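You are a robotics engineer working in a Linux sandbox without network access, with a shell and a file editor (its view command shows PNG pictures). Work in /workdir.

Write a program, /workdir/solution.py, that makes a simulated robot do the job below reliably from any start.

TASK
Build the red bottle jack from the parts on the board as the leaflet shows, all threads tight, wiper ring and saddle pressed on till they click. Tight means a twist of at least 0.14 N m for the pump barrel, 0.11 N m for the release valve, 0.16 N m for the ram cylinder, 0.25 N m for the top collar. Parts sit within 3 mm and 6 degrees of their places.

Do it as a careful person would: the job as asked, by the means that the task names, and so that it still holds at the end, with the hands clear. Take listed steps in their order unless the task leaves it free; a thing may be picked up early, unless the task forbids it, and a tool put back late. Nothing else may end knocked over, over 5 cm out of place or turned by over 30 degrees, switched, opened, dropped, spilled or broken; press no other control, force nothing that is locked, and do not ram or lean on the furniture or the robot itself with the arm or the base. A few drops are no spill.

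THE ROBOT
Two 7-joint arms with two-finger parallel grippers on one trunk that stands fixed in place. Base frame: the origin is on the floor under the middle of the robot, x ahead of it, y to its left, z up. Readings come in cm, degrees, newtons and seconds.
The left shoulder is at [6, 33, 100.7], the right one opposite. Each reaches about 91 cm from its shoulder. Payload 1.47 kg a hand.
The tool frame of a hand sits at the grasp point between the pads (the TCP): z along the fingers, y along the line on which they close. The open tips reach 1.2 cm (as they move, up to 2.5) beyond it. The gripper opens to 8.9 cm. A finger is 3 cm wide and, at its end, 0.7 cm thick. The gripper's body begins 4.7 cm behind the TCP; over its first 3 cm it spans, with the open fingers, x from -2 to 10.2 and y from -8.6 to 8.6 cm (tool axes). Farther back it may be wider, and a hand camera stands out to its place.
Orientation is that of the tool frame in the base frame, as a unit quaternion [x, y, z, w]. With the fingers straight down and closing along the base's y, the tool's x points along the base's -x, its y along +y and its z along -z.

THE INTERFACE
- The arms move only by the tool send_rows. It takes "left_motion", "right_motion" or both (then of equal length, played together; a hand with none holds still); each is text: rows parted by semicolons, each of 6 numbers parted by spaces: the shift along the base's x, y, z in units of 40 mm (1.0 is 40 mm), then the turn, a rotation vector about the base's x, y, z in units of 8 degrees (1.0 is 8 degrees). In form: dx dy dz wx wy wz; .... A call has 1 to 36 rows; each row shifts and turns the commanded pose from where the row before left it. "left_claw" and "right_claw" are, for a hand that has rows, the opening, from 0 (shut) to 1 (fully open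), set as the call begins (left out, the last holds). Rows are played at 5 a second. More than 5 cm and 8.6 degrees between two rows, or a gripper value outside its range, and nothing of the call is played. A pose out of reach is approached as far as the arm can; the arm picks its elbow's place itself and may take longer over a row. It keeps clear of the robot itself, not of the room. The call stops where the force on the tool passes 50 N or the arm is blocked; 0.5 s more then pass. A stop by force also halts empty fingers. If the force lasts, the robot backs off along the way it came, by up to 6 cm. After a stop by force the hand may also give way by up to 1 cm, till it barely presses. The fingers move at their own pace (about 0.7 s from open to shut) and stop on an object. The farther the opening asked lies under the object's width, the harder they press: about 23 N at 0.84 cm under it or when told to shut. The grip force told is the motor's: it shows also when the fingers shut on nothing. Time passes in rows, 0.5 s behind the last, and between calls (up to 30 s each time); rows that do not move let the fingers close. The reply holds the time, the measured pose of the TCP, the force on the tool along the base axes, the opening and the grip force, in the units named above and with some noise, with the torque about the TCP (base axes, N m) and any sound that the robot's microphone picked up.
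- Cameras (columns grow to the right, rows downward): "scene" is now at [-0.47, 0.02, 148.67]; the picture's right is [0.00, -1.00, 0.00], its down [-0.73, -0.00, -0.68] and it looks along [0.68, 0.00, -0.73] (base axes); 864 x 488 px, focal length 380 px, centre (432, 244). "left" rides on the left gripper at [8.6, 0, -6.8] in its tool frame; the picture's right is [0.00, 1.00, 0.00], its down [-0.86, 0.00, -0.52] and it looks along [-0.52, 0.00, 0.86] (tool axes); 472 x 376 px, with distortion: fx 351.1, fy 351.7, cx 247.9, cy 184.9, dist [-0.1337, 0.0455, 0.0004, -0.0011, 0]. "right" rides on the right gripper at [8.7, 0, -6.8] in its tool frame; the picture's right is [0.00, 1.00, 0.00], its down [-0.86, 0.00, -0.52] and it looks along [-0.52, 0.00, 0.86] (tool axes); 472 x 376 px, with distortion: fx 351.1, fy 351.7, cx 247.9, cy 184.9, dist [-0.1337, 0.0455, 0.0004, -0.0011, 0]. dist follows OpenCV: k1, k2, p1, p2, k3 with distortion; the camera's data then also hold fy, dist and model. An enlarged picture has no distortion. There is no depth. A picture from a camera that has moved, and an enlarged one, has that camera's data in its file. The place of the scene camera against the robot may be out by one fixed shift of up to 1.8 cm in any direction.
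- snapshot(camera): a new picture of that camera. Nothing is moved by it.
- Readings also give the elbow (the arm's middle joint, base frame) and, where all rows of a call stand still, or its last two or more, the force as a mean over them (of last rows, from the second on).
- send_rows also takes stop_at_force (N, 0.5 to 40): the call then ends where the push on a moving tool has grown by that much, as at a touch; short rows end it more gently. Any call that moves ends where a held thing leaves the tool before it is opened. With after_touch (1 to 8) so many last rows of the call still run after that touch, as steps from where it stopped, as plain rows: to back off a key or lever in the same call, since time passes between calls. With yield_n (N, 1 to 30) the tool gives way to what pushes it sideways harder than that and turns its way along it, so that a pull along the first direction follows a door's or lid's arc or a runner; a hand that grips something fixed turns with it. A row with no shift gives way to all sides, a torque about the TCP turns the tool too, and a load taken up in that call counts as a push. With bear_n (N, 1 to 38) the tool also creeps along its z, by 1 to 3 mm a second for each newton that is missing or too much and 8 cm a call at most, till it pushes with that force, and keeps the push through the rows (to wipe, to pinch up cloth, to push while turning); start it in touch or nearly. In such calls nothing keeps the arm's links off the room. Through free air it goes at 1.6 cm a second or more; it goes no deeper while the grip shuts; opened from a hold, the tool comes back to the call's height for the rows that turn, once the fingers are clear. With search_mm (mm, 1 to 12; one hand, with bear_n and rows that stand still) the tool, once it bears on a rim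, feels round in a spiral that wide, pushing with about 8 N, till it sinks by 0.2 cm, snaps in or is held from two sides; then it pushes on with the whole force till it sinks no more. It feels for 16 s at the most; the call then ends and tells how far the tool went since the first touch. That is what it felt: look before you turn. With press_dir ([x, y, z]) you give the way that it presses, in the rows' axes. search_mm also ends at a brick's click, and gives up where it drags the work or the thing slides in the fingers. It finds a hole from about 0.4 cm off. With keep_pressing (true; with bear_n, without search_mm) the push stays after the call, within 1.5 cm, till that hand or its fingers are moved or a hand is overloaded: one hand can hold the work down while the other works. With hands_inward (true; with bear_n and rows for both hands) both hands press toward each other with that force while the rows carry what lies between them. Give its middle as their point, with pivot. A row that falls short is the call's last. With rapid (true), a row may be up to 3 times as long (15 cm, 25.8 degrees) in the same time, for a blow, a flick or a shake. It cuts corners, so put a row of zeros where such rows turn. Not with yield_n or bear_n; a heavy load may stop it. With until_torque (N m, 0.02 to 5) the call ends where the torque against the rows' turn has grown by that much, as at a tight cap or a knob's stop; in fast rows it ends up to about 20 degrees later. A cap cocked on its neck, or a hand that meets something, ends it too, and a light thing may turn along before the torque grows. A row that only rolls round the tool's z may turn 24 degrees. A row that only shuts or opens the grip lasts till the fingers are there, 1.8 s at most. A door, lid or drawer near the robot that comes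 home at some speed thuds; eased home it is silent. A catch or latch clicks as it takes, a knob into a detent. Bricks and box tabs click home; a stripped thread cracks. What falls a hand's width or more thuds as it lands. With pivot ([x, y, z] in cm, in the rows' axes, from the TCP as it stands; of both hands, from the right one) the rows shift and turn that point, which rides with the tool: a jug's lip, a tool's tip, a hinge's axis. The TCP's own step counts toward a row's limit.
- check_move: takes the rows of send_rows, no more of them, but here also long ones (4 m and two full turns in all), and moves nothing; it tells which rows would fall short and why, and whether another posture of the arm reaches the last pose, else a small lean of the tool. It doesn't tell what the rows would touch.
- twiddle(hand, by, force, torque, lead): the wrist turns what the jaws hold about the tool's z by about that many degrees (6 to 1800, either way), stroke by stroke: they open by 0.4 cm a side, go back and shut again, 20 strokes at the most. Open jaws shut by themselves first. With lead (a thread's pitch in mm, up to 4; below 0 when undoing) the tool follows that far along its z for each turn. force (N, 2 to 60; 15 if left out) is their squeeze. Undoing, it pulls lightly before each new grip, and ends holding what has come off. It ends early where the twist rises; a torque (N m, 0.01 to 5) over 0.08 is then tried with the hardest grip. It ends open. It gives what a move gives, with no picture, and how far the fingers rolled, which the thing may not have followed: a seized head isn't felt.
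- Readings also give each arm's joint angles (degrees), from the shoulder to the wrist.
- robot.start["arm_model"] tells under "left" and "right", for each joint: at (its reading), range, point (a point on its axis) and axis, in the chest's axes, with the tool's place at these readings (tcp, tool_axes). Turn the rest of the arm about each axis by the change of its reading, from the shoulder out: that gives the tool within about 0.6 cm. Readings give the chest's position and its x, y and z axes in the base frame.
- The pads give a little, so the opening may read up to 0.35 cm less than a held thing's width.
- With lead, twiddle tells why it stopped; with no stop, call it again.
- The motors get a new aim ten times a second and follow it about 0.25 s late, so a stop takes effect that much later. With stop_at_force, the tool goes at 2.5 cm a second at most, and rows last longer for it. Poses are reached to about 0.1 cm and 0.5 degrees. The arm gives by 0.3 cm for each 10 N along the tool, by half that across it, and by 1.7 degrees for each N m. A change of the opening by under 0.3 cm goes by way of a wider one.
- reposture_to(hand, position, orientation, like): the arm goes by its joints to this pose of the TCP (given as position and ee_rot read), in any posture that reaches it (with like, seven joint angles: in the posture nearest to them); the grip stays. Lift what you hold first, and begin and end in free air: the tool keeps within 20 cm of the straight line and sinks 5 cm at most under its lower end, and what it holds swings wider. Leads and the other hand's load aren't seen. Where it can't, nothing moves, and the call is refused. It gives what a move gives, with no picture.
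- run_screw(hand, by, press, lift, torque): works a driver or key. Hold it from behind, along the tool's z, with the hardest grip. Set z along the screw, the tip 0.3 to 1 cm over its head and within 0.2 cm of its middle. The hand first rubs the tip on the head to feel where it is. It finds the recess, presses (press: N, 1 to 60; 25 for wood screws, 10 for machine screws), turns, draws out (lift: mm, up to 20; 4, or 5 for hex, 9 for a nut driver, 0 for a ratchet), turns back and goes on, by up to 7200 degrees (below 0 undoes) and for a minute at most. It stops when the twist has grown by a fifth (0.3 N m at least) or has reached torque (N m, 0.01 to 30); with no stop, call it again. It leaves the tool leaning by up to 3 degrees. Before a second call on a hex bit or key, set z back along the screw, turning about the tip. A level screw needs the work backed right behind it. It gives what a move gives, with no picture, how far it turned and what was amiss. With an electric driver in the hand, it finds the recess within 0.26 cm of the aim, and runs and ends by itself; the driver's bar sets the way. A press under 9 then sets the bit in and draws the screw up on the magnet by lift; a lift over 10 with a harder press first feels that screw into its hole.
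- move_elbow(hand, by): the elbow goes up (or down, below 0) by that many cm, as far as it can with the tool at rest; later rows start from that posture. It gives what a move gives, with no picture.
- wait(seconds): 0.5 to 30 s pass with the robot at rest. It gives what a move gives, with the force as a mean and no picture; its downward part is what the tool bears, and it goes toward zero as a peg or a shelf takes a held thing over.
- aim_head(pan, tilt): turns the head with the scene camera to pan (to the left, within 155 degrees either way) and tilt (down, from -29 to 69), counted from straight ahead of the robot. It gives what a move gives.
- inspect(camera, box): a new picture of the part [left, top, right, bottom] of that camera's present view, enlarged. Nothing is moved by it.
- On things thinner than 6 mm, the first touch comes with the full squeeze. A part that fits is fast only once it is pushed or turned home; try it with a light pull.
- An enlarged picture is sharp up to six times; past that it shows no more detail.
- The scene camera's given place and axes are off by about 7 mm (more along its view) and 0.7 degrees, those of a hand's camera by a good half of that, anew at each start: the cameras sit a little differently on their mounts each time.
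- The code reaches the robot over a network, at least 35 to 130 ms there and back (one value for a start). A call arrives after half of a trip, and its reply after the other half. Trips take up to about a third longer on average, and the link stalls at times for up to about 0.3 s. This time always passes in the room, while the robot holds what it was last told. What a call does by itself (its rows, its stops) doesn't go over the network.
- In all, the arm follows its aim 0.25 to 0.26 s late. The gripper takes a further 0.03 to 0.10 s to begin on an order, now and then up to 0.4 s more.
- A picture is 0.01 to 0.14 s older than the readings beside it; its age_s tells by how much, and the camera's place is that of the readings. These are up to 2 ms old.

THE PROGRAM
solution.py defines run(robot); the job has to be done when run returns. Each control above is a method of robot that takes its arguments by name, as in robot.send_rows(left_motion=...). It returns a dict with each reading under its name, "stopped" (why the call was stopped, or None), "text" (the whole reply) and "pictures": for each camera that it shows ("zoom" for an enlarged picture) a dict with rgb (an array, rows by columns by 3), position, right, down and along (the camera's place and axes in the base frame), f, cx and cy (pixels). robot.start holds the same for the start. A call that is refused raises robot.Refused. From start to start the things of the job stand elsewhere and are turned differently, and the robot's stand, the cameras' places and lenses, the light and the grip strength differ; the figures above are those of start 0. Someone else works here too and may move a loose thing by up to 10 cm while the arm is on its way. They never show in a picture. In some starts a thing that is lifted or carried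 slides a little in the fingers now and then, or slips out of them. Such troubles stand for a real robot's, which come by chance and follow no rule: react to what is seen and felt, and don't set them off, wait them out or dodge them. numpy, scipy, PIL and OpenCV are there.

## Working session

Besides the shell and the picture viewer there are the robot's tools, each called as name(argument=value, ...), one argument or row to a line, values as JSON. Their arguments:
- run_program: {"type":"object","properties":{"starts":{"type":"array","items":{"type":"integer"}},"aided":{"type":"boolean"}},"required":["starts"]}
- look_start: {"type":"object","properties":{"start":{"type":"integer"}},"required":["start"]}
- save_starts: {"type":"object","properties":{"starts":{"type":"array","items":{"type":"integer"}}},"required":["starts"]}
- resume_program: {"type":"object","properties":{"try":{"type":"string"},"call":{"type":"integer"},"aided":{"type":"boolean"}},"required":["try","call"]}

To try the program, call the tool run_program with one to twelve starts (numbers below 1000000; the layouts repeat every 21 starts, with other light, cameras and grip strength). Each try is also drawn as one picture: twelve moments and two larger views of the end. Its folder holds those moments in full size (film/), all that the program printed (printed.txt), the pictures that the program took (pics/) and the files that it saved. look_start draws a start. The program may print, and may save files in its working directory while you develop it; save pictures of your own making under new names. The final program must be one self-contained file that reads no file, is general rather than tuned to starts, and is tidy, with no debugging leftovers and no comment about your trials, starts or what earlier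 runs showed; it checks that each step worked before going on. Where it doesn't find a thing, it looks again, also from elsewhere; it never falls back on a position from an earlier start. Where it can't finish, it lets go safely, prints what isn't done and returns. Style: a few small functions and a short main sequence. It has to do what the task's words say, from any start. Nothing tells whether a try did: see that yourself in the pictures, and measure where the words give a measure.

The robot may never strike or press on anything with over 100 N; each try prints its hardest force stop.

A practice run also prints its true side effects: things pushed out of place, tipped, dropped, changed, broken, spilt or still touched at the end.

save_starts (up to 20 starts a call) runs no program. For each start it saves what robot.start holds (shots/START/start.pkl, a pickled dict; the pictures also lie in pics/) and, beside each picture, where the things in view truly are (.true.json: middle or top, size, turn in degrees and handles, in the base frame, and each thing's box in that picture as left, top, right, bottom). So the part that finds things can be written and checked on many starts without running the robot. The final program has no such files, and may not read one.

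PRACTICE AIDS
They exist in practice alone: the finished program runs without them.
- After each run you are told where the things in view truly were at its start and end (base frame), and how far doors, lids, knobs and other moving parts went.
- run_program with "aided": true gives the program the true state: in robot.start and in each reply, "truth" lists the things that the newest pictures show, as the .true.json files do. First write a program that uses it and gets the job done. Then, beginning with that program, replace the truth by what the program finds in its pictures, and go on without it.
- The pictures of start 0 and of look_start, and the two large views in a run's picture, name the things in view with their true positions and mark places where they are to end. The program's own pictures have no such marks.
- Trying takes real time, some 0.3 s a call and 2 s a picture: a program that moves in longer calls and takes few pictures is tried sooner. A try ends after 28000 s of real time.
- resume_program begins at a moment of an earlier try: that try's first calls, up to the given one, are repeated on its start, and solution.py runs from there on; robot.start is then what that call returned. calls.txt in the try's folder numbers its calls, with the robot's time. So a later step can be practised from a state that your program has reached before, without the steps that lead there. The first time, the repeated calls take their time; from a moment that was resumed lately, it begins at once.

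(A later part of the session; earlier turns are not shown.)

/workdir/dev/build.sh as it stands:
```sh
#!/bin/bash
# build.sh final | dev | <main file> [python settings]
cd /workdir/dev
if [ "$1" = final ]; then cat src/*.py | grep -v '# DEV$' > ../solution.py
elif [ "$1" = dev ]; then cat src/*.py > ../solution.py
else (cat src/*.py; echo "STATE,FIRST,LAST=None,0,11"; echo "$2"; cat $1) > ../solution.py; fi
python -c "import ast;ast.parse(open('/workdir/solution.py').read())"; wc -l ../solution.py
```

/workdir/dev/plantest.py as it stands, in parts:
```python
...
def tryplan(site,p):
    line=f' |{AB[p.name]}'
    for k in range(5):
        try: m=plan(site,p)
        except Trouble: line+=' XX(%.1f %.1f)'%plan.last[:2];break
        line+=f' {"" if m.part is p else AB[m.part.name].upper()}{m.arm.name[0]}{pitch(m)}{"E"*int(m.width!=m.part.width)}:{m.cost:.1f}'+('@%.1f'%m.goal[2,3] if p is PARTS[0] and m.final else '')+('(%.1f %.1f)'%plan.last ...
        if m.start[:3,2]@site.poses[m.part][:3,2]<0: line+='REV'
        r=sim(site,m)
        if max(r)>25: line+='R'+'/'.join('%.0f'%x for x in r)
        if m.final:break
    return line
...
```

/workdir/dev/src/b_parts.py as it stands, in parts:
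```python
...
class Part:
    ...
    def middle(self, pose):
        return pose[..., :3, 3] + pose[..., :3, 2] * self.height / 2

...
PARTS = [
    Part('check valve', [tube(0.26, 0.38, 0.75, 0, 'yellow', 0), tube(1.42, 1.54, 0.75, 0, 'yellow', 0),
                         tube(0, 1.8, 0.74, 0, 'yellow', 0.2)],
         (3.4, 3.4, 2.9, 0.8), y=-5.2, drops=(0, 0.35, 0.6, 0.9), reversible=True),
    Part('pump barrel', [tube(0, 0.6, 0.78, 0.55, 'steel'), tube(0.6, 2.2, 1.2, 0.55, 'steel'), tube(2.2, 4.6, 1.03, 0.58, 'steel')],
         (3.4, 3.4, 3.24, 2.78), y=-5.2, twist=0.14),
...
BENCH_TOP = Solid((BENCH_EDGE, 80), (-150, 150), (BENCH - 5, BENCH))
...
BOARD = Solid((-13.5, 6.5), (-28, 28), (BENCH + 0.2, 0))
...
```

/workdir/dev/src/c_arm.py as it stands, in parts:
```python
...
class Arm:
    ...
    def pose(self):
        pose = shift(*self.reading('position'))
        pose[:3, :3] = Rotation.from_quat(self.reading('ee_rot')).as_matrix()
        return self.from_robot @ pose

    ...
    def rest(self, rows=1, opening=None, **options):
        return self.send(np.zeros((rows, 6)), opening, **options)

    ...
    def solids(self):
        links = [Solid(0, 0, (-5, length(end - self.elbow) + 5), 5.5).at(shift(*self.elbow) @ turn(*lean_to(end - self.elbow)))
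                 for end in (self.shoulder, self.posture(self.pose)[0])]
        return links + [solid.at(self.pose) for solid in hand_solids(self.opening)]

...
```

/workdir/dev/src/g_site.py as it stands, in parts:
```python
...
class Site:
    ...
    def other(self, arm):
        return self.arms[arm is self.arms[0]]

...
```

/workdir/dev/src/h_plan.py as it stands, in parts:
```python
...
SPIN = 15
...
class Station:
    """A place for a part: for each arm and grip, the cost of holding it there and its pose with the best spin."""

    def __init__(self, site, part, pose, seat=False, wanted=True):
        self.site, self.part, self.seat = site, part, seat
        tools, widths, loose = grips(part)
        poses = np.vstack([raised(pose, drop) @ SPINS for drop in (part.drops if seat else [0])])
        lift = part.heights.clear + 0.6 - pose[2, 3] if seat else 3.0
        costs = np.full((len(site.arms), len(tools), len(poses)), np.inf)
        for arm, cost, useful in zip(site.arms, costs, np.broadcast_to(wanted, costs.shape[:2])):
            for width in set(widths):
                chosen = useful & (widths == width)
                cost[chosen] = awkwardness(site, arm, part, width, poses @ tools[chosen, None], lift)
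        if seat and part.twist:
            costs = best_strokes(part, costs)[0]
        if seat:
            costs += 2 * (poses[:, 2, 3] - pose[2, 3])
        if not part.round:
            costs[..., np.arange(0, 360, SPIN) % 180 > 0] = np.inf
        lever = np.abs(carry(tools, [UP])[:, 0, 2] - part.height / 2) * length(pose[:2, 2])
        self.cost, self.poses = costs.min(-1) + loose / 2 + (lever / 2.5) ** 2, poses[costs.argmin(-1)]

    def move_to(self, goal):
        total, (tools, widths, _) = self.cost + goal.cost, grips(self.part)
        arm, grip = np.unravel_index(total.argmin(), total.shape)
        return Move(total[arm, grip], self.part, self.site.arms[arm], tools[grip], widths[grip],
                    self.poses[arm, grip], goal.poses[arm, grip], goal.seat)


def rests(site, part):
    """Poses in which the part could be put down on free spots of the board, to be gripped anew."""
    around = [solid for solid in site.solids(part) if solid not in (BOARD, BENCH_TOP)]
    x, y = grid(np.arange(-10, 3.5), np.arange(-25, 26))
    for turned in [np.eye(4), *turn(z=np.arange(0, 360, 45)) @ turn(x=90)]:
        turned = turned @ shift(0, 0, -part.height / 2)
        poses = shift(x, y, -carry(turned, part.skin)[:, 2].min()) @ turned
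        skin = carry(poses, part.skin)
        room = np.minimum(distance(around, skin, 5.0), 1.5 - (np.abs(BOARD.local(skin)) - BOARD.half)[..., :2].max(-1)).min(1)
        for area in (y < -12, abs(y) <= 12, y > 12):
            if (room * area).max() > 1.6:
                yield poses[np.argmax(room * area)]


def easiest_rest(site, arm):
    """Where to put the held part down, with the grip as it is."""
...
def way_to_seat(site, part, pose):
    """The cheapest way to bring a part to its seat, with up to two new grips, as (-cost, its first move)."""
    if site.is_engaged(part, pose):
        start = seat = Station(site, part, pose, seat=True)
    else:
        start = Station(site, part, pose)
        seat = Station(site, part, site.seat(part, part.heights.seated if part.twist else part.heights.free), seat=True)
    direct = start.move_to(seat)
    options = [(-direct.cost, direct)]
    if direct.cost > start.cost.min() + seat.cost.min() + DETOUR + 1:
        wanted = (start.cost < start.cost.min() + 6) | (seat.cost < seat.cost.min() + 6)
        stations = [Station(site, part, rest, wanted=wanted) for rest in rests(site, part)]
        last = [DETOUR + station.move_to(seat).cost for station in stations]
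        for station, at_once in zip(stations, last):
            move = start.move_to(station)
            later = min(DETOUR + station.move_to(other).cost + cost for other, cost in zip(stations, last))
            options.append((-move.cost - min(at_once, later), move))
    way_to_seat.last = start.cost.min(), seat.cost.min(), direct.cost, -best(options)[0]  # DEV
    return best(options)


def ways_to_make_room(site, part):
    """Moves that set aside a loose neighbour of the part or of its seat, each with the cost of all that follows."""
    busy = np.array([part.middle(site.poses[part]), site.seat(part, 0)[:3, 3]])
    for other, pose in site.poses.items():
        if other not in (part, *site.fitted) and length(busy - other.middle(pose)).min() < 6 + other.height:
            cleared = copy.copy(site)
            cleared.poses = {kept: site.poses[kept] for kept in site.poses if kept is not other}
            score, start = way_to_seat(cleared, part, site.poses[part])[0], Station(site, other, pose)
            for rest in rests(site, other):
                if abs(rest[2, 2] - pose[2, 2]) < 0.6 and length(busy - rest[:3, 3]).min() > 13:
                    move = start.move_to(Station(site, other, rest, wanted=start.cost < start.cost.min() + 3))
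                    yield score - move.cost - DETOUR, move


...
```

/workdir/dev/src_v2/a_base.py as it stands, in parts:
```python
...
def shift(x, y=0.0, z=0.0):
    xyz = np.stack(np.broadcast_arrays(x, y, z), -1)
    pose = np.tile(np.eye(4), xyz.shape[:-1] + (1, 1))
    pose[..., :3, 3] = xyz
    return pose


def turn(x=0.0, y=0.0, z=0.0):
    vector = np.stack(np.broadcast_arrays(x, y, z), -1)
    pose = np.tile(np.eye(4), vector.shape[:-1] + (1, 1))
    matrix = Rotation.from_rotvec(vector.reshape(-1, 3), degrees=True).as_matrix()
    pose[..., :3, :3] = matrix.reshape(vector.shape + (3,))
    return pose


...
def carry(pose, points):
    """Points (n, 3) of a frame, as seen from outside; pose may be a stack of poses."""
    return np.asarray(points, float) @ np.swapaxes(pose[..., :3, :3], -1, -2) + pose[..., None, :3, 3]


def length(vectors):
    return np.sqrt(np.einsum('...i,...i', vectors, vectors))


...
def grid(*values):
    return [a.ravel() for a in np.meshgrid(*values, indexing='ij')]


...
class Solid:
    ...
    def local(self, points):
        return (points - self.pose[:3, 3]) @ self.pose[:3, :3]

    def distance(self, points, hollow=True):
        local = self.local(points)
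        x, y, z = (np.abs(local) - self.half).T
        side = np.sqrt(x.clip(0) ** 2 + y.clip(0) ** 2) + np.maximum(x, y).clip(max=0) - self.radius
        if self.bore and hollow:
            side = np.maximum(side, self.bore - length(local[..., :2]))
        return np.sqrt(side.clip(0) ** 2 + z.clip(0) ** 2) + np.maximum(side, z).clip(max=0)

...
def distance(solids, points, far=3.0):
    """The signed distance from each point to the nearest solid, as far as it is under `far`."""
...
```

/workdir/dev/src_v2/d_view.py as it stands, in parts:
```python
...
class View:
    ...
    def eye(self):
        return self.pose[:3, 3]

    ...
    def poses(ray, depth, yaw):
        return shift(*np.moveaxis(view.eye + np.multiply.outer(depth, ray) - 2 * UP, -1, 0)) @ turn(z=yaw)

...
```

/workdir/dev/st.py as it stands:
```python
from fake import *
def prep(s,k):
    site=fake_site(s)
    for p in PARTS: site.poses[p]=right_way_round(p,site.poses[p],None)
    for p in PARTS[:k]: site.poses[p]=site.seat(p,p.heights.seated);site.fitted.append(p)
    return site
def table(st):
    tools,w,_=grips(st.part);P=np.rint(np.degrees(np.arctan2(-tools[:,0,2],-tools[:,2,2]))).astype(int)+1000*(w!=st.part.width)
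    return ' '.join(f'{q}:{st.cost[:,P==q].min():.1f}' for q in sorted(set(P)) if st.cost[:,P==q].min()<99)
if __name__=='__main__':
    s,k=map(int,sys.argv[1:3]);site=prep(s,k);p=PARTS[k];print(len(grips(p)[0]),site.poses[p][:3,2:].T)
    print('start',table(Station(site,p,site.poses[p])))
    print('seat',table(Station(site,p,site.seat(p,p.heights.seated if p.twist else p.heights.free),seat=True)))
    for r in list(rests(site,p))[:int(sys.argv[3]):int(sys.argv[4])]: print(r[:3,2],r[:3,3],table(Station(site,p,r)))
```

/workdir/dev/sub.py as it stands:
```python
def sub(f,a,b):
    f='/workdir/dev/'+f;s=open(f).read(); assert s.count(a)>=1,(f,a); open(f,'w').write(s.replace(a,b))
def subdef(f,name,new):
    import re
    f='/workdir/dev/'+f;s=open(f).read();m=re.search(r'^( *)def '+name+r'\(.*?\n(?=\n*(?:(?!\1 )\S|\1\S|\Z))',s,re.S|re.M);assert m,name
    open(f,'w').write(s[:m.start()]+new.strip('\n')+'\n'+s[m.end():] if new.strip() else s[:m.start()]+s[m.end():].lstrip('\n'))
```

```bash
cd /workdir/dev; cat > t.py <<'EOF'
from sub import *
f='src/h_plan.py'
sub(f,'''seat=False, wanted=True):''','''seat=False, wanted=True, drops=(0,)):''')
sub(f,'''for drop in (part.drops if seat else [0])])''','''for drop in (part.drops if seat else drops)])''')
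sub(f,'''        if seat:
            costs += 2 * (poses[:, 2, 3] - pose[2, 3])
''','''        costs += (2 if seat else 5) * (poses[:, 2, 3] - pose[2, 3])
''')
sub(f,'''Station(site, part, rest, wanted=wanted) for rest''','''Station(site, part, rest, False, wanted, (0,) if rest[2, 2] > 0.5 else (0, 0.6)) for rest''')
sub(f,'''length(busy - rest[:3, 3]).min() > 13:''','''length(busy - other.middle(rest)).min() > 7 + other.height:''')
EOF
python t.py; sed -i "s/'(%.1f %.1f)'%plan.last\[:2\] if m.cost>8 else ''/'(%.1f %.1f %.0f %.0f)'%plan.last if plan.last[3]>8 else ''/" plantest.py; export OMP_NUM_THREADS=1; (timeout 570 python plantest.py 3 18 0 1 4 6 7 8 9 10 > /tmp/p1.txt 2>&1 &  timeout 570 python plantest.py 16 11 12 14 15 17 19 20 > /tmp/p2.txt 2>&1; wait); cat /tmp/p1.txt /tmp/p2.txt | grep -v ROUTE | sed -E 's/ \|[a-z]{3} [lr]-?[0-9]+:[0-4]\.[0-9](@2.9)?( |$)/\2/g; s/ \|[a-z]{3} [lr]-?[0-9]+:[0-4]\.[0-9](@2.9)?( |$)/\2/g'
```

```text
 3 |rel r0:3.2 |cyl TANr-20:2.2(2.3 1.4 inf inf) XX(1.9 1.4) |col r-20:4.7 38 257MB
18 |rel l0:3.0 |tan l-90:5.4 |sad l120:8.5(2.1 1.3 inf 16) l30:4.1 28 257MB
Traceback (most recent call last):
  File "/workdir/dev/plantest.py", line 29, in <module>
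    line+=tryplan(site,p)
          ~~~~~~~^^^^^^^^
  File "/workdir/dev/plantest.py", line 16, in tryplan
    try: m=plan(site,p)
           ~~~~^^^^^^^^
  File "/workdir/dev/src/h_plan.py", line 162, in plan
    options = [way_to_seat(site, part, site.poses[part])]
               ~~~~~~~~~~~^^^^^^^^^^^^^^^^^^^^^^^^^^^^^^
  File "/workdir/dev/src/h_plan.py", line 136, in way_to_seat
    stations = [Station(site, part, rest, False, wanted, (0,) if rest[2, 2] > 0.5 else (0, 0.6)) for rest in rests(site, part)]
                ~~~~~~~^^^^^^^^^^^^^^^^^^^^^^^^^^^^^^^^^^^^^^^^^^^^^^^^^^^^^^^^^^^^^^^^^^^^^^^^^
  File "/workdir/dev/src/h_plan.py", line 91, in __init__
    costs[..., np.arange(0, 360, SPIN) % 180 > 0] = np.inf
    ~~~~~^^^^^^^^^^^^^^^^^^^^^^^^^^^^^^^^^^^^^^^^
IndexError: boolean index did not match indexed array along axis 2; size of axis is 48 but size of corresponding boolean axis is 24
16 |chk r0:5.4@2.9 |bar r-105:7.1(5.6 2.4 inf 17) r30:6.9 |cyl r-20:3.3R34/6/6 |col r-20:4.7 |sad l120:8.5(2.4 1.4 inf 16) r40:4.2 48 256MB
11 |rel l0:3.0 |ram r-10:2.1 27 364MB
12 |bar r90:3.0(1.4 3.0 12 12) l-30:5.7 |plu r120:5.0(2.7 1.2 inf 13) r-90:4.5 |tan l-20:2.2 |col l-30:5.2 32 364MB
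14 |rel r0:3.0 |ram r-10:2.1 20 370MB
15 |rel l-20:3.8 |ram l-20:2.3 18 370MB
17 |rel l0:3.0 |tan l-90:5.1R34/9/5 |sad r-10:2.7 23 370MB
19 |rel l0:3.0 |tan l-105:2.6(1.3 1.1 inf 9) l50:3.1 |col l-30:5.2 23 370MB
20 |rel CYLl-10:2.1(1.2 inf inf inf) l0:3.0 |ram l-20:2.3 |col l-30:5.0 31 370MB
```

```bash
cd /workdir/dev; cat > t.py <<'EOF'
from sub import *
sub('src/h_plan.py','costs[..., np.arange(0, 360, SPIN) % 180 > 0] = np.inf','costs[..., SPIN * np.arange(len(poses)) % 180 > 0] = np.inf')
from st import *
site=prep(3,4);part=PARTS[4];pose=site.poses[part]
start = Station(site, part, pose)
seat = Station(site, part, site.seat(part, part.heights.seated if part.twist else part.heights.free), seat=True)
wanted = (start.cost < start.cost.min() + 6) | (seat.cost < seat.cost.min() + 6)
stations = [Station(site, part, rest, False, wanted) for rest in rests(site, part)]
print((start.cost<99).sum(1),wanted.sum(1))
for s in stations: print(s.poses[0,0][:3,2],s.poses[0,0][:3,3],'%.1f %.1f'%(start.move_to(s).cost,s.move_to(seat).cost),np.array([s.move_to(o).cost for o in stations[:3]]))
print(way_to_seat(site,part,pose)[0])
EOF
OMP_NUM_THREADS=1 python t.py
```

```text
[22  0] [113 506]
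[0. 0. 1.] [  0. -23.   0.] inf 2.4 [2.02 2.02 3.21]
[0. 0. 1.] [ -7. -11.   0.] inf 2.4 [2.02 2.02 3.21]
[ 0. -1.  0.] [ -3.  -16.4   1.5] inf 7.5 [3.21 3.21 2.24]
[ 0.71 -0.71  0.  ] [ -3.96 -18.04   1.5 ] inf 8.5 [4.13 3.92 2.24]
[ 1. -0.  0.] [ -5.6 -25.    1.5] inf 8.5 [4.13 3.92 2.24]
[0.71 0.71 0.  ] [ -3.96 -25.96   1.5 ] inf 8.5 [4.13 3.92 2.24]
[0. 1. 0.] [ -3.  -27.6   1.5] inf 8.5 [4.28 3.97 2.29]
[-0.71  0.71  0.  ] [  3.96 -25.96   1.5 ] inf 8.5 [4.13 3.92 2.24]
[-1.  0.  0.] [  5.6 -25.    1.5] inf 9.7 [4.53 4.53 4.12]
[-0.71 -0.71  0.  ] [  3.96 -18.04   1.5 ] inf 8.2 [3.23 3.23 2.24]
-inf
```

```bash
cd /workdir/dev; cat > t.py <<'EOF'
from sub import *
subdef('src/h_plan.py','rests','''
def rests(site, part):
    """Poses in which the part could be put down on free spots of the board, to be gripped anew."""
    around = [solid for solid in site.solids(part) if solid not in (BOARD, BENCH_TOP)]
    x, y = grid(np.arange(-10, 4.5), np.arange(-25, 26))
    for turned in [np.eye(4), *turn(z=np.arange(0, 360, 45)) @ turn(x=90)]:
        turned = turned @ shift(0, 0, -part.height / 2)
        poses = shift(x, y, -carry(turned, part.skin)[:, 2].min()) @ turned
        from_edge = (BOARD.half - np.abs(BOARD.local(part.middle(poses))))[:, :2].min(1)
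        room = np.minimum(distance(around, carry(poses, part.skin), 5.0).min(1), from_edge - part.width / 2)
        for quarter in range(-2, 2):
            here = room * (y // 14 == quarter)
            if here.max() > 0.9:
                yield poses[here.argmax()]
''')
EOF
python t.py; cat > pt.sh <<'EOF'
#!/bin/bash
# pt.sh "starts A" "starts B": planner test, printing only the unusual moves
cd /workdir/dev; export OMP_NUM_THREADS=1; (timeout 570 python plantest.py $1 > /tmp/p1.txt 2>&1 &  timeout 570 python plantest.py $2 > /tmp/p2.txt 2>&1; wait); cat /tmp/p1.txt /tmp/p2.txt | grep -v ROUTE | perl -pe 's/ \|[a-z]{3} [lr]-?\d+:[0-5]\.\d(\@2.9)?(?= )//g'
EOF
chmod +x pt.sh; which perl || sed -i "s#perl -pe .*#python -c \"import sys,re;print(re.sub(r' \\\\|[a-z]{3} [lr]-?\\\\d+:[0-5]\\\\.\\\\d(@2.9)?(?= )','',sys.stdin.read()))\"#" pt.sh; ./pt.sh "3 0 1 4 6 13" "7 8 9 10 2 16"
```

```text
 3 |cyl l-120:3.8(2.3 1.4 inf 15) r40:8.3(1.1 1.4 8 8) 32 256MB
 0 |rel l20:11.4(1.6 4.2 11 11) 27 257MB
 1 18 359MB
 4 18 364MB
 6 17 364MB
13 |chk l-105:3.1(1.5 1.5 inf 12) l20:5.6@2.9 |tan l-105:8.8(1.6 1.0 9 9) 37 364MB
 7 22 363MB
 8 |bar r-120:5.2(2.1 2.2 inf 13) r10:5.2 24 363MB
 9 19 363MB
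10 |rel l-10:10.2(1.2 8.4 10 10) 19 367MB
 2 |chk r-90:4.6(3.1 1.5 inf 14) r40:6.8@3.2 35 367MB
16 |bar r-105:7.1(5.6 2.4 inf 17) r30:6.9 |cyl r-20:3.3R34/6/6 |sad l120:8.5(2.4 1.4 inf 16) r30:4.0 45 367MB
which: no perl in (/usr/local/sbin:/usr/local/bin:/usr/sbin:/usr/bin:/sbin:/bin)
```

```bash
cd /workdir/dev
./build.sh dev; python -m pyflakes ../solution.py 2>/dev/null | grep -v "undefined name '\(trace\|note\|DEV\|true\|extra\)" | head
```

```text
1670 ../solution.py
```

run_program(
  starts=[23,24,34,37,39,31,21],
  aided=true,
)

```text
start 23: the program ran to its end; ended at 748 s after 492 calls; force stops 0; side effects: none; picture: runs/020_start23/film.png
truly, at the start (base frame, cm): check valve middle [71.2, -5.7, 86.7], turned 92.0 degrees; pump plunger middle [47.7, -2.1, 88.7], turned -2.0 degrees; tank seal middle [54.0, 29.5, 88.9], turned -90.0 degrees; oil tank middle [66.5, 31.4, 92.2], turned 29.0 degrees; ram middle [63.0, -3.8, 94.5], turned -90.0 degrees; pump barrel middle [50.1, -14.9, 89.7], turned 33.0 degrees; release valve middle [53.5, 21.2, 89.4], turned -90.0 degrees; ram cylinder middle [48.9, 3.8, 93.0], turned -79.0 degrees; top collar middle [55.6, -22.7, 88.0], turned -90.0 degrees; wiper ring middle [52.7, 13.5, 89.0], turned -90.0 degrees; saddle middle [72.8, 7.0, 87.1], turned 167.0 degrees; vice jaw middle [45.8, -33.5, 93.0], slid to 0.0 (shut 0.0, open 8.0); vice screw bar middle [38.3, -33.5, 90.6], turned to 0.0 degrees (shut 0.0, open 200.0); jack board middle [58.5, 9.0, 87.7], turned -90.0 degrees; jack base middle [62.0, 9.0, 89.1], turned -90.0 degrees
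truly, at the end (base frame, cm): pump plunger middle [62.0, 3.8, 93.9], turned -153.0 degrees; tank seal middle [54.0, 29.5, 88.9], turned -90.0 degrees; oil tank middle [66.5, 31.4, 92.2], turned 29.0 degrees; ram middle [63.0, -3.8, 94.5], turned -90.0 degrees; pump barrel middle [62.0, 3.8, 92.5], turned 153.0 degrees; release valve middle [61.9, 14.2, 90.7], turned -95.0 degrees; ram cylinder middle [48.9, 3.8, 93.0], turned -79.0 degrees; top collar middle [55.6, -22.7, 88.0], turned -90.0 degrees; wiper ring middle [52.7, 13.5, 89.0], turned -90.0 degrees; saddle middle [72.8, 7.0, 87.1], turned 167.0 degrees; vice jaw middle [45.8, -33.5, 93.0], slid to 0.0 (shut 0.0, open 8.0); vice screw bar middle [38.3, -33.5, 90.6], turned to 0.0 degrees (shut 0.0, open 200.0); jack leaflet middle [59.3, 61.9, 99.3], turned -91.0 degrees
truly, parts that move: vice jaw slides from 0 (shut) to 80 (open) mm: 0 at the start, 0 to 0 on the way, 0 at the end; vice screw bar turns from 0 (shut) to 200 (open) degrees: 0 at the start, 0 to 0 on the way, 0 at the end; rag drawer slides from 0 (shut) to 320 (open) mm: 0 at the start, 0 to 0 on the way, 0 at the end; tool drawer slides from 0 (shut) to 320 (open) mm: 0 at the start, 0 to 0 on the way, 0 at the end
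The check valve is fitted.
The pump barrel is fitted.
The pump plunger is fitted.
Trying again, as the release valve does not go in.
Stopped, as the release valve does not come up. Not fitted: release valve, ram cylinder, tank seal, oil tank, ram, top collar, wiper ring, saddle

start 24: the program ran to its end; ended at 1645 s after 1106 calls; force stops 0; side effects: none; picture: runs/020_start24/film.png
truly, at the start (base frame, cm): check valve middle [63.3, 3.0, 88.3], turned -142.0 degrees; pump plunger middle [55.1, -42.4, 88.7], turned 134.0 degrees; tank seal middle [59.0, 9.5, 88.9], turned -90.0 degrees; oil tank middle [68.0, 10.5, 92.2], turned -90.0 degrees; ram middle [68.0, -23.8, 94.5], turned -90.0 degrees; pump barrel middle [60.2, -18.7, 89.7], turned 122.0 degrees; release valve middle [58.5, 1.2, 89.4], turned -90.0 degrees; ram cylinder middle [75.0, 23.2, 87.4], turned -20.0 degrees; top collar middle [76.6, -22.6, 87.2], turned -68.0 degrees; wiper ring middle [57.7, -6.5, 89.0], turned -90.0 degrees; saddle middle [62.9, 16.9, 88.5], turned -26.0 degrees; jack board middle [63.5, -11.0, 87.7], turned -90.0 degrees; jack base middle [67.0, -11.0, 89.1], turned -90.0 degrees
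truly, at the end (base frame, cm): check valve middle [66.9, -16.2, 89.1], turned -77.0 degrees; pump plunger middle [67.0, -16.2, 93.9], turned 120.0 degrees; tank seal middle [67.0, -11.0, 89.7], turned -134.0 degrees; oil tank middle [67.0, -11.0, 94.8], turned -160.0 degrees; ram middle [67.0, -11.0, 96.5], turned -58.0 degrees; pump barrel middle [66.9, -16.2, 92.5], turned -18.0 degrees; release valve middle [67.1, -5.8, 90.3], turned -92.0 degrees; ram cylinder middle [67.0, -11.0, 95.0], turned -34.0 degrees; top collar middle [67.0, -11.0, 100.8], turned 5.0 degrees; wiper ring middle [67.0, -11.0, 102.6], turned 11.0 degrees; saddle middle [67.0, -11.0, 103.6], turned -58.0 degrees; vice screw bar middle [43.3, -53.5, 90.6], turned to 0.0 degrees (shut 0.0, open 200.0); vice jaw middle [50.7, -53.5, 93.0], slid to 0.0 (shut 0.0, open 8.0); jack leaflet middle [62.7, 44.1, 99.3], turned -90.0 degrees
truly, parts that move: vice screw bar turns from 0 (shut) to 200 (open) degrees: 0 at the start, 0 to 0 on the way, 0 at the end; vice jaw slides from 0 (shut) to 80 (open) mm: 0 at the start, 0 to 0 on the way, 0 at the end; rag drawer slides from 0 (shut) to 320 (open) mm: 0 at the start, 0 to 0 on the way, 0 at the end; tool drawer slides from 0 (shut) to 320 (open) mm: 0 at the start, 0 to 0 on the way, 0 at the end
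The check valve is fitted.
The pump barrel is fitted.
The pump plunger is fitted.
The release valve is fitted.
Trying again, as the fingers met something beside the ram cylinder.
The ram cylinder is fitted.
The tank seal is fitted.
The oil tank is fitted.
The ram is fitted.
The top collar is fitted.
The wiper ring is fitted.
The saddle is fitted.

start 34: the program ran to its end; ended at 2174 s after 1437 calls; force stops 0; side effects: none; picture: runs/020_start34/film.png
truly, at the start (base frame, cm): check valve middle [70.3, -0.1, 86.8], turned -90.0 degrees; pump plunger middle [49.9, -25.6, 88.7], turned 141.0 degrees; tank seal middle [54.0, 24.5, 88.9], turned -90.0 degrees; oil tank middle [77.4, 22.9, 88.7], turned 85.0 degrees; ram middle [63.0, -8.8, 94.5], turned -90.0 degrees; pump barrel middle [59.9, 14.0, 89.7], turned 12.0 degrees; release valve middle [53.5, 16.2, 89.4], turned -90.0 degrees; ram cylinder middle [46.6, 16.7, 91.6], turned 130.0 degrees; top collar middle [67.2, -22.6, 88.6], turned -47.0 degrees; wiper ring middle [52.7, 8.5, 89.0], turned -90.0 degrees; saddle middle [47.0, 0.2, 87.1], turned 78.0 degrees; vice jaw middle [45.8, -38.5, 93.0], slid to 0.0 (shut 0.0, open 8.0); vice screw bar middle [38.3, -38.5, 90.6], turned to 0.0 degrees (shut 0.0, open 200.0); jack board middle [58.5, 4.0, 87.7], turned -90.0 degrees; jack base middle [62.0, 4.0, 89.1], turned -90.0 degrees
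truly, at the end (base frame, cm): pump plunger middle [61.9, -1.2, 93.9], turned -106.0 degrees; tank seal middle [62.0, 4.0, 89.7], turned 72.0 degrees; oil tank middle [62.0, 4.0, 94.8], turned 40.0 degrees; ram middle [62.0, 4.0, 96.5], turned -141.0 degrees; pump barrel middle [62.0, -1.2, 92.5], turned -88.0 degrees; release valve middle [62.1, 9.2, 90.3], turned -93.0 degrees; ram cylinder middle [62.0, 4.0, 95.0], turned 137.0 degrees; top collar middle [62.0, 4.0, 100.8], turned -101.0 degrees; wiper ring middle [62.0, 4.0, 102.5], turned -66.0 degrees; saddle middle [62.0, 4.0, 103.6], turned -57.0 degrees; vice jaw middle [45.8, -38.5, 93.0], slid to 0.0 (shut 0.0, open 8.0); vice screw bar middle [38.3, -38.5, 90.6], turned to 0.0 degrees (shut 0.0, open 200.0); jack leaflet middle [57.2, 60.8, 99.3], turned -91.0 degrees
truly, parts that move: vice jaw slides from 0 (shut) to 80 (open) mm: 0 at the start, 0 to 0 on the way, 0 at the end; vice screw bar turns from 0 (shut) to 200 (open) degrees: 0 at the start, 0 to 0 on the way, 0 at the end; rag drawer slides from 0 (shut) to 320 (open) mm: 0 at the start, 0 to 0 on the way, 0 at the end; tool drawer slides from 0 (shut) to 320 (open) mm: 0 at the start, 0 to 0 on the way, 0 at the end
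The check valve is fitted.
The pump barrel is fitted.
The pump plunger is fitted.
Trying again, as the hand met something beside the release valve.
Looking for the release valve.
The release valve is fitted.
The ram cylinder is fitted.
The tank seal is fitted.
The oil tank is fitted.
The ram is fitted.
The top collar is fitted.
The wiper ring is fitted.
The saddle is fitted.

start 37: the program ran to its end; ended at 2618 s after 1712 calls; force stops 0; side effects: none; picture: runs/020_start37/film.png
truly, at the start (base frame, cm): check valve middle [50.8, 1.0, 86.7], turned -90.0 degrees; pump plunger middle [60.4, -16.3, 90.1], turned -8.0 degrees; tank seal middle [59.0, 9.5, 88.9], turned -90.0 degrees; oil tank middle [72.9, 13.7, 92.2], turned -156.0 degrees; ram middle [68.0, -23.8, 94.5], turned -90.0 degrees; pump barrel middle [76.1, -36.2, 87.1], turned 90.0 degrees; release valve middle [58.5, 1.2, 89.4], turned -90.0 degrees; ram cylinder middle [72.2, 5.8, 93.0], turned -126.0 degrees; top collar middle [69.3, -29.7, 88.6], turned 87.0 degrees; wiper ring middle [57.7, -6.5, 89.0], turned -90.0 degrees; saddle middle [61.1, 21.7, 87.1], turned -119.0 degrees; jack board middle [63.5, -11.0, 87.7], turned -90.0 degrees; jack base middle [67.0, -11.0, 89.1], turned -90.0 degrees
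truly, at the end (base frame, cm): check valve middle [67.1, -16.1, 89.1], turned 154.0 degrees; pump plunger middle [67.1, -16.2, 93.9], turned 71.0 degrees; tank seal middle [67.1, -11.0, 89.7], turned -132.0 degrees; oil tank middle [67.0, -11.0, 94.8], turned 124.0 degrees; ram middle [67.1, -11.0, 96.5], turned -15.0 degrees; pump barrel middle [67.0, -16.2, 92.5], turned 96.0 degrees; release valve middle [67.1, -5.8, 90.3], turned -91.0 degrees; ram cylinder middle [67.1, -11.0, 95.0], turned -19.0 degrees; top collar middle [67.1, -11.0, 100.8], turned 39.0 degrees; wiper ring middle [67.1, -11.0, 102.6], turned 27.0 degrees; saddle middle [67.1, -11.0, 103.6], turned -176.0 degrees; vice screw bar middle [43.3, -53.5, 90.6], turned to 0.0 degrees (shut 0.0, open 200.0); vice jaw middle [50.7, -53.5, 93.0], slid to 0.0 (shut 0.0, open 8.0); jack leaflet middle [63.7, 46.2, 99.3], turned -88.0 degrees
truly, parts that move: vice screw bar turns from 0 (shut) to 200 (open) degrees: 0 at the start, 0 to 0 on the way, 0 at the end; vice jaw slides from 0 (shut) to 80 (open) mm: 0 at the start, 0 to 0 on the way, 0 at the end; rag drawer slides from 0 (shut) to 320 (open) mm: 0 at the start, 0 to 0 on the way, 0 at the end; tool drawer slides from 0 (shut) to 320 (open) mm: 0 at the start, 0 to 0 on the way, 0 at the end
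The check valve is fitted.
Trying again, as the fingers met something beside the pump barrel.
Trying again, as the fingers met something beside the pump barrel.
Trying again, as the fingers met something beside the pump barrel.
Trying again, as the fingers met something beside the pump barrel.
The pump barrel is fitted.
The pump plunger is fitted.
The release valve is fitted.
Trying again, as the right arm finds no way to its goal.
The ram cylinder is fitted.
Trying again, as row 5 steps farther than a row can; nothing moved.
The tank seal is fitted.
The oil tank is fitted.
The ram is fitted.
The top collar is fitted.
The wiper ring is fitted.
The saddle is fitted.

start 39: the program ran to its end; ended at 1728 s after 1161 calls; force stops 0; side effects: none; picture: runs/020_start39/film.png
truly, at the start (base frame, cm): check valve middle [38.8, 58.5, 88.3], turned -31.0 degrees; pump plunger middle [47.1, 34.4, 88.7], turned -109.0 degrees; tank seal middle [27.9, 62.6, 88.9], turned -45.0 degrees; oil tank middle [43.8, 79.4, 88.7], turned -41.0 degrees; ram middle [57.8, 45.4, 94.5], turned -45.0 degrees; pump barrel middle [46.4, 40.9, 89.7], turned 89.0 degrees; release valve middle [33.4, 56.4, 89.4], turned -45.0 degrees; ram cylinder middle [37.0, 43.3, 91.6], turned 168.0 degrees; top collar middle [63.1, 22.5, 88.2], turned 112.0 degrees; wiper ring middle [38.3, 50.3, 89.0], turned -45.0 degrees; saddle middle [70.0, 28.2, 87.1], turned 153.0 degrees; jack base middle [48.1, 53.7, 89.1], turned -45.0 degrees; jack board middle [45.6, 51.3, 87.7], turned -45.0 degrees; vice screw bar middle [61.4, 6.9, 90.6], turned to 0.0 degrees (shut 0.0, open 200.0); vice jaw middle [66.6, 12.2, 93.0], slid to 0.0 (shut 0.0, open 8.0)
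truly, at the end (base frame, cm): check valve middle [51.8, 50.0, 89.1], turned 39.0 degrees; pump plunger middle [51.7, 50.0, 93.9], turned 7.0 degrees; tank seal middle [48.1, 53.7, 89.7], turned 115.0 degrees; oil tank middle [48.1, 53.8, 94.8], turned -161.0 degrees; ram middle [48.1, 53.8, 96.5], turned 81.0 degrees; pump barrel middle [51.7, 50.0, 92.5], turned 5.0 degrees; release valve middle [44.4, 57.5, 90.3], turned -47.0 degrees; ram cylinder middle [48.1, 53.7, 95.0], turned -10.0 degrees; top collar middle [48.1, 53.7, 100.8], turned 97.0 degrees; wiper ring middle [48.1, 53.7, 102.6], turned -171.0 degrees; saddle middle [48.1, 53.8, 103.6], turned 94.0 degrees; vice screw bar middle [61.4, 6.9, 90.6], turned to 0.0 degrees (shut 0.0, open 200.0); jack leaflet middle [9.4, 88.2, 99.3], turned -50.0 degrees; vice jaw middle [66.6, 12.2, 93.0], slid to 0.0 (shut 0.0, open 8.0)
truly, parts that move: vice screw bar turns from 0 (shut) to 200 (open) degrees: 0 at the start, 0 to 0 on the way, 0 at the end; vice jaw slides from 0 (shut) to 80 (open) mm: 0 at the start, 0 to 0 on the way, 0 at the end; rag drawer slides from 0 (shut) to 320 (open) mm: 0 at the start, 0 to 0 on the way, 0 at the end; tool drawer slides from 0 (shut) to 320 (open) mm: 0 at the start, 0 to 0 on the way, 0 at the end
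The check valve is fitted.
The pump barrel is fitted.
The pump plunger is fitted.
The release valve is fitted.
The ram cylinder is fitted.
The tank seal is fitted.
The oil tank is fitted.
The ram is fitted.
The top collar is fitted.
The wiper ring is fitted.
The saddle is fitted.

start 31: the program ran to its end; ended at 2542 s after 1785 calls; force stops 0; side effects: none; picture: runs/020_start31/film.png
truly, at the start (base frame, cm): check valve middle [54.7, -26.7, 86.9], turned -15.0 degrees; pump plunger middle [48.5, 2.0, 88.0], turned 51.0 degrees; tank seal middle [54.0, 24.5, 88.9], turned -90.0 degrees; oil tank middle [66.6, 25.2, 92.2], turned -117.0 degrees; ram middle [63.0, -8.8, 94.5], turned -90.0 degrees; pump barrel middle [49.9, -5.3, 89.7], turned 154.0 degrees; release valve middle [53.5, 16.2, 89.4], turned -90.0 degrees; ram cylinder middle [67.4, 14.4, 93.0], turned 47.0 degrees; top collar middle [60.1, -27.8, 87.2], turned 85.0 degrees; wiper ring middle [52.7, 8.5, 89.0], turned -90.0 degrees; saddle middle [46.2, 22.0, 87.4], turned -92.0 degrees; jack board middle [58.5, 4.0, 87.7], turned -90.0 degrees; jack base middle [62.0, 4.0, 89.1], turned -90.0 degrees; vice jaw middle [45.7, -38.5, 93.0], slid to 0.0 (shut 0.0, open 8.0); vice screw bar middle [38.3, -38.5, 90.6], turned to 0.0 degrees (shut 0.0, open 200.0)
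truly, at the end (base frame, cm): pump plunger middle [61.9, -1.3, 93.9], turned -15.0 degrees; tank seal middle [62.0, 3.9, 89.7], turned 73.0 degrees; oil tank middle [62.0, 3.9, 94.8], turned 126.0 degrees; ram middle [59.8, 22.7, 94.5], turned 26.0 degrees; pump barrel middle [62.0, -1.3, 92.5], turned 141.0 degrees; release valve middle [62.1, 9.1, 90.3], turned -89.0 degrees; ram cylinder middle [62.0, 3.9, 95.0], turned 128.0 degrees; top collar middle [60.1, -27.8, 87.2], turned 85.0 degrees; wiper ring middle [52.7, 8.5, 89.0], turned -90.0 degrees; saddle middle [46.2, 22.0, 87.4], turned -92.0 degrees; vice jaw middle [45.7, -38.5, 93.0], slid to 0.0 (shut 0.0, open 8.0); vice screw bar middle [38.3, -38.5, 90.6], turned to 0.0 degrees (shut 0.0, open 200.0); jack leaflet middle [59.4, 56.2, 99.3], turned -94.0 degrees
truly, parts that move: vice jaw slides from 0 (shut) to 80 (open) mm: 0 at the start, 0 to 0 on the way, 0 at the end; vice screw bar turns from 0 (shut) to 200 (open) degrees: 0 at the start, 0 to 0 on the way, 0 at the end; tool drawer slides from 0 (shut) to 320 (open) mm: 0 at the start, 0 to 0 on the way, 0 at the end; rag drawer slides from 0 (shut) to 320 (open) mm: 0 at the start, 0 to 0 on the way, 0 at the end
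The check valve is fitted.
Trying again, as the right arm did not get there (stopped in row 1 (right hand): the held thing left the tool; the commanded pose is now the measured one).
The pump barrel slipped out of the fingers.
The pump barrel is fitted.
The pump plunger is fitted.
The release valve is fitted.
The ram cylinder is fitted.
The tank seal is fitted.
Trying again, as the oil tank is no longer where it was.
Looking for the oil tank.
The oil tank is fitted.
Trying again, as the ram does not go in.
Trying again, as the left arm did not get there (stopped in row 4 (left hand): the held thing left the tool; the commanded pose is now the measured one).
The ram slipped out of the fingers.
Looking for the ram.
Looking for the ram.
Looking for the ram.
Stopped, as the ram is nowhere to be seen. Not fitted: ram, top collar, wiper ring, saddle

start 21: the program ran to its end; ended at 1535 s after 983 calls; force stops 0; side effects: none; picture: runs/020_start21/film.png
truly, at the start (base frame, cm): check valve middle [53.9, -9.4, 88.3], turned -122.0 degrees; pump plunger middle [42.0, -12.8, 88.7], turned -52.0 degrees; tank seal middle [49.0, 24.5, 88.9], turned -90.0 degrees; oil tank middle [57.1, 28.4, 92.2], turned 32.0 degrees; ram middle [58.0, -8.8, 94.5], turned -90.0 degrees; pump barrel middle [63.3, -8.2, 89.7], turned 168.0 degrees; release valve middle [48.5, 16.2, 89.4], turned -90.0 degrees; ram cylinder middle [53.8, 16.1, 93.0], turned -105.0 degrees; top collar middle [52.9, -23.5, 88.6], turned -178.0 degrees; wiper ring middle [47.7, 8.5, 89.0], turned -90.0 degrees; saddle middle [66.0, -13.2, 87.5], turned -94.0 degrees; vice jaw middle [40.7, -38.5, 93.0], slid to 0.0 (shut 0.0, open 8.0); vice screw bar middle [33.3, -38.5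, 90.6], turned to 0.0 degrees (shut 0.0, open 200.0); jack board middle [53.5, 4.0, 87.7], turned -90.0 degrees; jack base middle [57.0, 4.0, 89.1], turned -90.0 degrees
truly, at the end (base frame, cm): check valve middle [57.0, -1.2, 89.1], turned 124.0 degrees; pump plunger middle [57.0, -1.2, 93.9], turned -37.0 degrees; tank seal middle [57.0, 4.0, 89.7], turned 72.0 degrees; oil tank middle [57.0, 4.0, 94.8], turned 149.0 degrees; ram middle [57.0, 4.0, 96.5], turned -89.0 degrees; pump barrel middle [56.9, -1.2, 92.5], turned 33.0 degrees; release valve middle [57.1, 9.2, 90.3], turned 85.0 degrees; ram cylinder middle [57.0, 4.0, 95.0], turned -130.0 degrees; top collar middle [57.0, 4.0, 100.8], turned -91.0 degrees; wiper ring middle [57.0, 4.0, 102.6], turned -48.0 degrees; saddle middle [57.0, 4.0, 103.6], turned -48.0 degrees; vice jaw middle [40.7, -38.5, 93.0], slid to 0.0 (shut 0.0, open 8.0); vice screw bar middle [33.3, -38.5, 90.6], turned to 0.0 degrees (shut 0.0, open 200.0); jack leaflet middle [53.0, 59.6, 99.3], turned -86.0 degrees
truly, parts that move: vice jaw slides from 0 (shut) to 80 (open) mm: 0 at the start, 0 to 0 on the way, 0 at the end; vice screw bar turns from 0 (shut) to 200 (open) degrees: 0 at the start, 0 to 0 on the way, 0 at the end; rag drawer slides from 0 (shut) to 320 (open) mm: 0 at the start, 0 to 0 on the way, 0 at the end; tool drawer slides from 0 (shut) to 320 (open) mm: 0 at the start, 0 to 0 on the way, 0 at the end
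The check valve is fitted.
The pump barrel is fitted.
The pump plunger is fitted.
The release valve is fitted.
The ram cylinder is fitted.
The tank seal is fitted.
The oil tank is fitted.
The ram is fitted.
The top collar is fitted.
The wiper ring is fitted.
The saddle is fitted.
```

```bash
cd /workdir/runs; awk '/STATE 3/{f=1} f' 020_start23/trace.txt | cut -c1-200; echo; awk '/STATE 3/{f=1} /STATE 4/{f=0} f' 020_start34/trace.txt | grep -v "examine slr 1\|around" | cut -c1-170; echo;  awk '/STATE 6/{f=1} f' 020_start31/trace.txt | grep -v "examine slr 1" | cut -c1-170 | head -42; grep -h END 020*/trace.txt
```

```text
STATE 3 call 452 t 682.3 cpu 99s rss 444MB
 #29 still slr 1.21 tilt 0.0 ERR [ 0.07 -0.08 -0.04] 0
release valve left pitch -0.0 w 0.6 3.0 True t 682.3 call 455
 #30 take slr 1.18 [0.01 0.01 0. ] tilt 0.0 ERR [ 0.05 -0.05 -0.01] 0
 shut 0.67 [-0.4 -0.5 0.4] 27.6
 #31 held slr 0.51 0.45 [-0.03 0. 0.05] 3.24 tilt 0.26 ERR [ 0.06 -0.07 1.08] 1
 entered True [0.04 5.2 2.42] [-0.4 0.6 0.5]
 searched [-0.02 5.22 2.42] [ 0. -0.3 -0.5] ['the left tool went since the first touch: [-0.16, 0.03, -0.01]', 'stopped in row 10 (left hand): it sank and bears again, or is held from two sides; the c
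TROUBLE the release valve does not go in call 480
END 747.5 3 cpu 104s rss 444MB

STATE 3 call 496 t 748.9 cpu 98s rss 446MB
 #30 still slr 1.2 tilt 0.0 ERR [0.05 0.02 0.02] 0
release valve left pitch -20.0 w 0.6 3.46 True t 748.9 call 499
 #31 take slr 1.21 [0.03 0. 0. ] tilt 0.0 ERR [0.07 0.02 0.02] 0
 shut 0.68 [-0.8 -1.2 -0.1] 27.4
 #32 held slr 0.63 0.63 [ 0.02 0. -0.03] -0.39 tilt 0.34 ERR [ 0.05 0.03 -0.08] 0
 entered False [0.01 5.16 1.51] [ 2.7 -1.2 0.1]
 lowered [-0.03 5.17 1.26] [ 3.1 -1.8 0.1] TRUE [0.01 5.18 1.3 ] 0 -94.0
 stroke 180 180.33 False [-0.07 5.16 1.17] 0.68 [ 0.9 -2.8 5. ] TRUE [-0.09 5.18 1.2 ] 0 85.0
TROUBLE the hand met something beside the release valve call 538
 #33 held slr 0.17 0.17 [ 0.73 0. -0.2 ] -6.16 tilt 0.17 ERR [ -0.41 -25.38 1.14] 0
 put [ 0.03 -0.09 -0.22] [-0.2 -0.4 0.7] TRUE [-0.09 5.18 1.3 ] 0 134.0
 #34 still slr 0.17 tilt 0.0 ERR [ -0.8 -25.02 -1.23] 0
 #35 examine slr 0.19 tilt 0.0 ERR [ -0.88 -25.2 -1.23] 0
 #40 examine slr 0.9 tilt 0.0 ERR [-0.01 0.01 -0.06] 0
 #45 examine slr 0.98 tilt 52.05 ERR [-0.04 0. 0.02] 53
release valve left pitch -0.0 w 0.6 4.5 True t 1096.6 call 742
 shut 0.67 [-0.1 -0.2 0.6] 27.7
 stroke 180 360.59 False [-0.05 5.17 1.22] 0.67 [-1.9 -1.2 5.3] TRUE [-0.09 5.18 1.2 ] 0 -44.0
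 stroke 180 540.44 False [-0.07 5.24 1.16] 0.67 [-2.9 -0.1 6.5] TRUE [0.01 5.18 1.1 ] 0 136.0
 stroke 180 720.29 False [0.01 5.2 1.11] 0.68 [-0.5 0.1 3.7] TRUE [0.01 5.18 1. ] 0 -44.0
 stroke 180 900.08 False [-0.01 5.18 1.05] 0.69 [1.2 0.2 6. ] TRUE [0.01 5.18 1. ] 0 136.0
 stroke 180 1080.44 False [0.03 5.13 0.97] 0.66 [-2. 1.3 5.6] TRUE [0.01 5.18 0.9 ] 0 -44.0
 stroke 180 1118.1 True [0.01 5.09 0.99] 0.68 [-0.1 0.2 0.9] TRUE [0.01 5.18 0.9 ] 0 -82.0
 tighten [0.1 0.1 0.12 0.14 0.16 0.18 0.16 0.18] [ 2.6 0.1 -0.2]
 #47 seated slr 1.23 [-0.02 -0.01 0.03] tilt 0.0 ERR [-0.03 0.01 -0.03] 0

STATE 6 call 808 t 1189.3 cpu 101s rss 444MB
 #42 still slr 1.28 tilt 0.0 ERR [ 0.01 -0.12 0.01] 0
oil tank left pitch -10.0 w 5.4 2.06 True t 1189.3 call 811
 #43 take slr 0.13 [-0.3 0.33 0. ] tilt 0.0 ERR [6.07 0.24 0. ] 0
TROUBLE the oil tank is no longer where it was call 821
 #44 still slr 0.18 tilt 0.0 ERR [6.11 0.34 0.16] 0
 #45 examine slr 0.2 tilt 0.0 ERR [6.11 0.35 0.15] 0
 #46 around slrlll 0.2 tilt 0.0 ERR [5.87 0.58 0.08] 0
 #49 examine slr 0.84 tilt 0.0 ERR [ 0.02 -0.07 -0.08] 0
 #50 around slrrrr 0.93 tilt 0.0
 #53 around slrlll 1.13 tilt 77.37 ERR [ 0.06 -0.06 0.03] 80
 #54 still slr 1.31 tilt 0.0 ERR [ 0.03 -0.1 0.03] 0
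oil tank left pitch -10.0 w 5.4 2.06 True t 1449.0 call 1003
 #55 take slr 1.26 [0.01 0.02 0. ] tilt 0.0 ERR [ 0.05 -0.09 0.01] 0
 shut 5.3 [ 1.1 0.6 -0.7] 27.7
 #56 held slr 0.76 0.77 [ 0.03 0. -0.04] -0.3 tilt 0.06 ERR [ 0.05 0.02 -0.03] 0
 entered False [-0.01 -0.08 12.72] [ 0.1 -0.5 -3.6]
 entered False [0.01 0.06 2.71] [-0.2 -0.7 -3.7]
 lowered [0.01 0.06 2.71] [-0.2 -0.7 -3.7] TRUE [0.1 0.03 2.81] 0 126.0
 #57 seated slr 1.24 [-0.03 -0.04 0.08] tilt 0.0 ERR [-0.03 -0.07 0.06] 0
STATE 7 call 1048 t 1529.5 cpu 149s rss 470MB
 #58 still slr 0.85 tilt 0.0 ERR [-0. -0.06 -0.06] 0
ram left pitch -20.0 w 2.2 2.27 True t 1529.5 call 1051
 #59 take slr 0.97 [ 0.03 -0.01 0. ] tilt 0.0 ERR [ 0.03 -0.07 -0.06] 0
 shut 2.16 [ 0.1 -0.5 1.1] 27.3
 #60 held slr 0.5 0.56 [-0.24 0. 0.77] 1.22 tilt 0.39 ERR [0.02 0.09 0.96] 2
 entered True [-0.06 -0.06 14.15] [ 0.8 -1. -1.9]
 searched [ 0.11 -0.14 14.1 ] [-1.3 0.6 0.9] ['the left tool went since the first touch: [0.2, -0.13, -0.05]']
TROUBLE the ram does not go in call 1079
 #61 held slr 0.63 0.69 [0.57 0. 1.34] 4.57 tilt 4.36 ERR [0.1 0.06 0.08] 4
 put [ 0.04 -0.11 0.07] [-0.2 -0.1 -2.8] TRUE [ 0.97 20.84 0.01] 1 18.0
 #62 still slr 1.0 tilt 0.0 ERR [ 0.06 -0.02 -0.05] 0
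ram left pitch 20.0 w 2.2 2.42 True t 1621.9 call 1102
 #63 take slr 0.86 [-0.12 -0.07 0. ] tilt 0.08 ERR [ 0.05 -0. 0.06] 0
 shut 2.19 [-0.9 -0.3 0.2] 27.7
TROUBLE the left arm did not get there (stopped in row 4 (left hand): the held thing left the tool; the commanded pose is now the measured one) call 1119
 #64 still slr 0.33 tilt 0.0 ERR [ 2.92 1.14 -0.1 ] 0
 #65 examine slr 0.32 tilt 0.0 ERR [ 2.93 1.15 -0.17] 0
 #66 around slrlll 0.23 tilt 0.0 ERR [ 2.95 1.16 -0.09] 0
 #68 examine slr -0.06 tilt 52.1 ERR [ 22.69 -12.17 -4.08] 0
 #69 around slrlll -0.02 tilt 52.43
 #70 examine sr 0.27 tilt 0.0 ERR [23.44 17.49 -1.55] 0
END 1534.1 11 cpu 125s rss 444MB
END 747.5 3 cpu 104s rss 444MB
END 1645.0 11 cpu 156s rss 445MB
END 2542.0 7 cpu 272s rss 471MB
END 2173.2 11 cpu 203s rss 453MB
END 2617.9 11 cpu 310s rss 443MB
END 1728.0 11 cpu 120s rss 451MB
```

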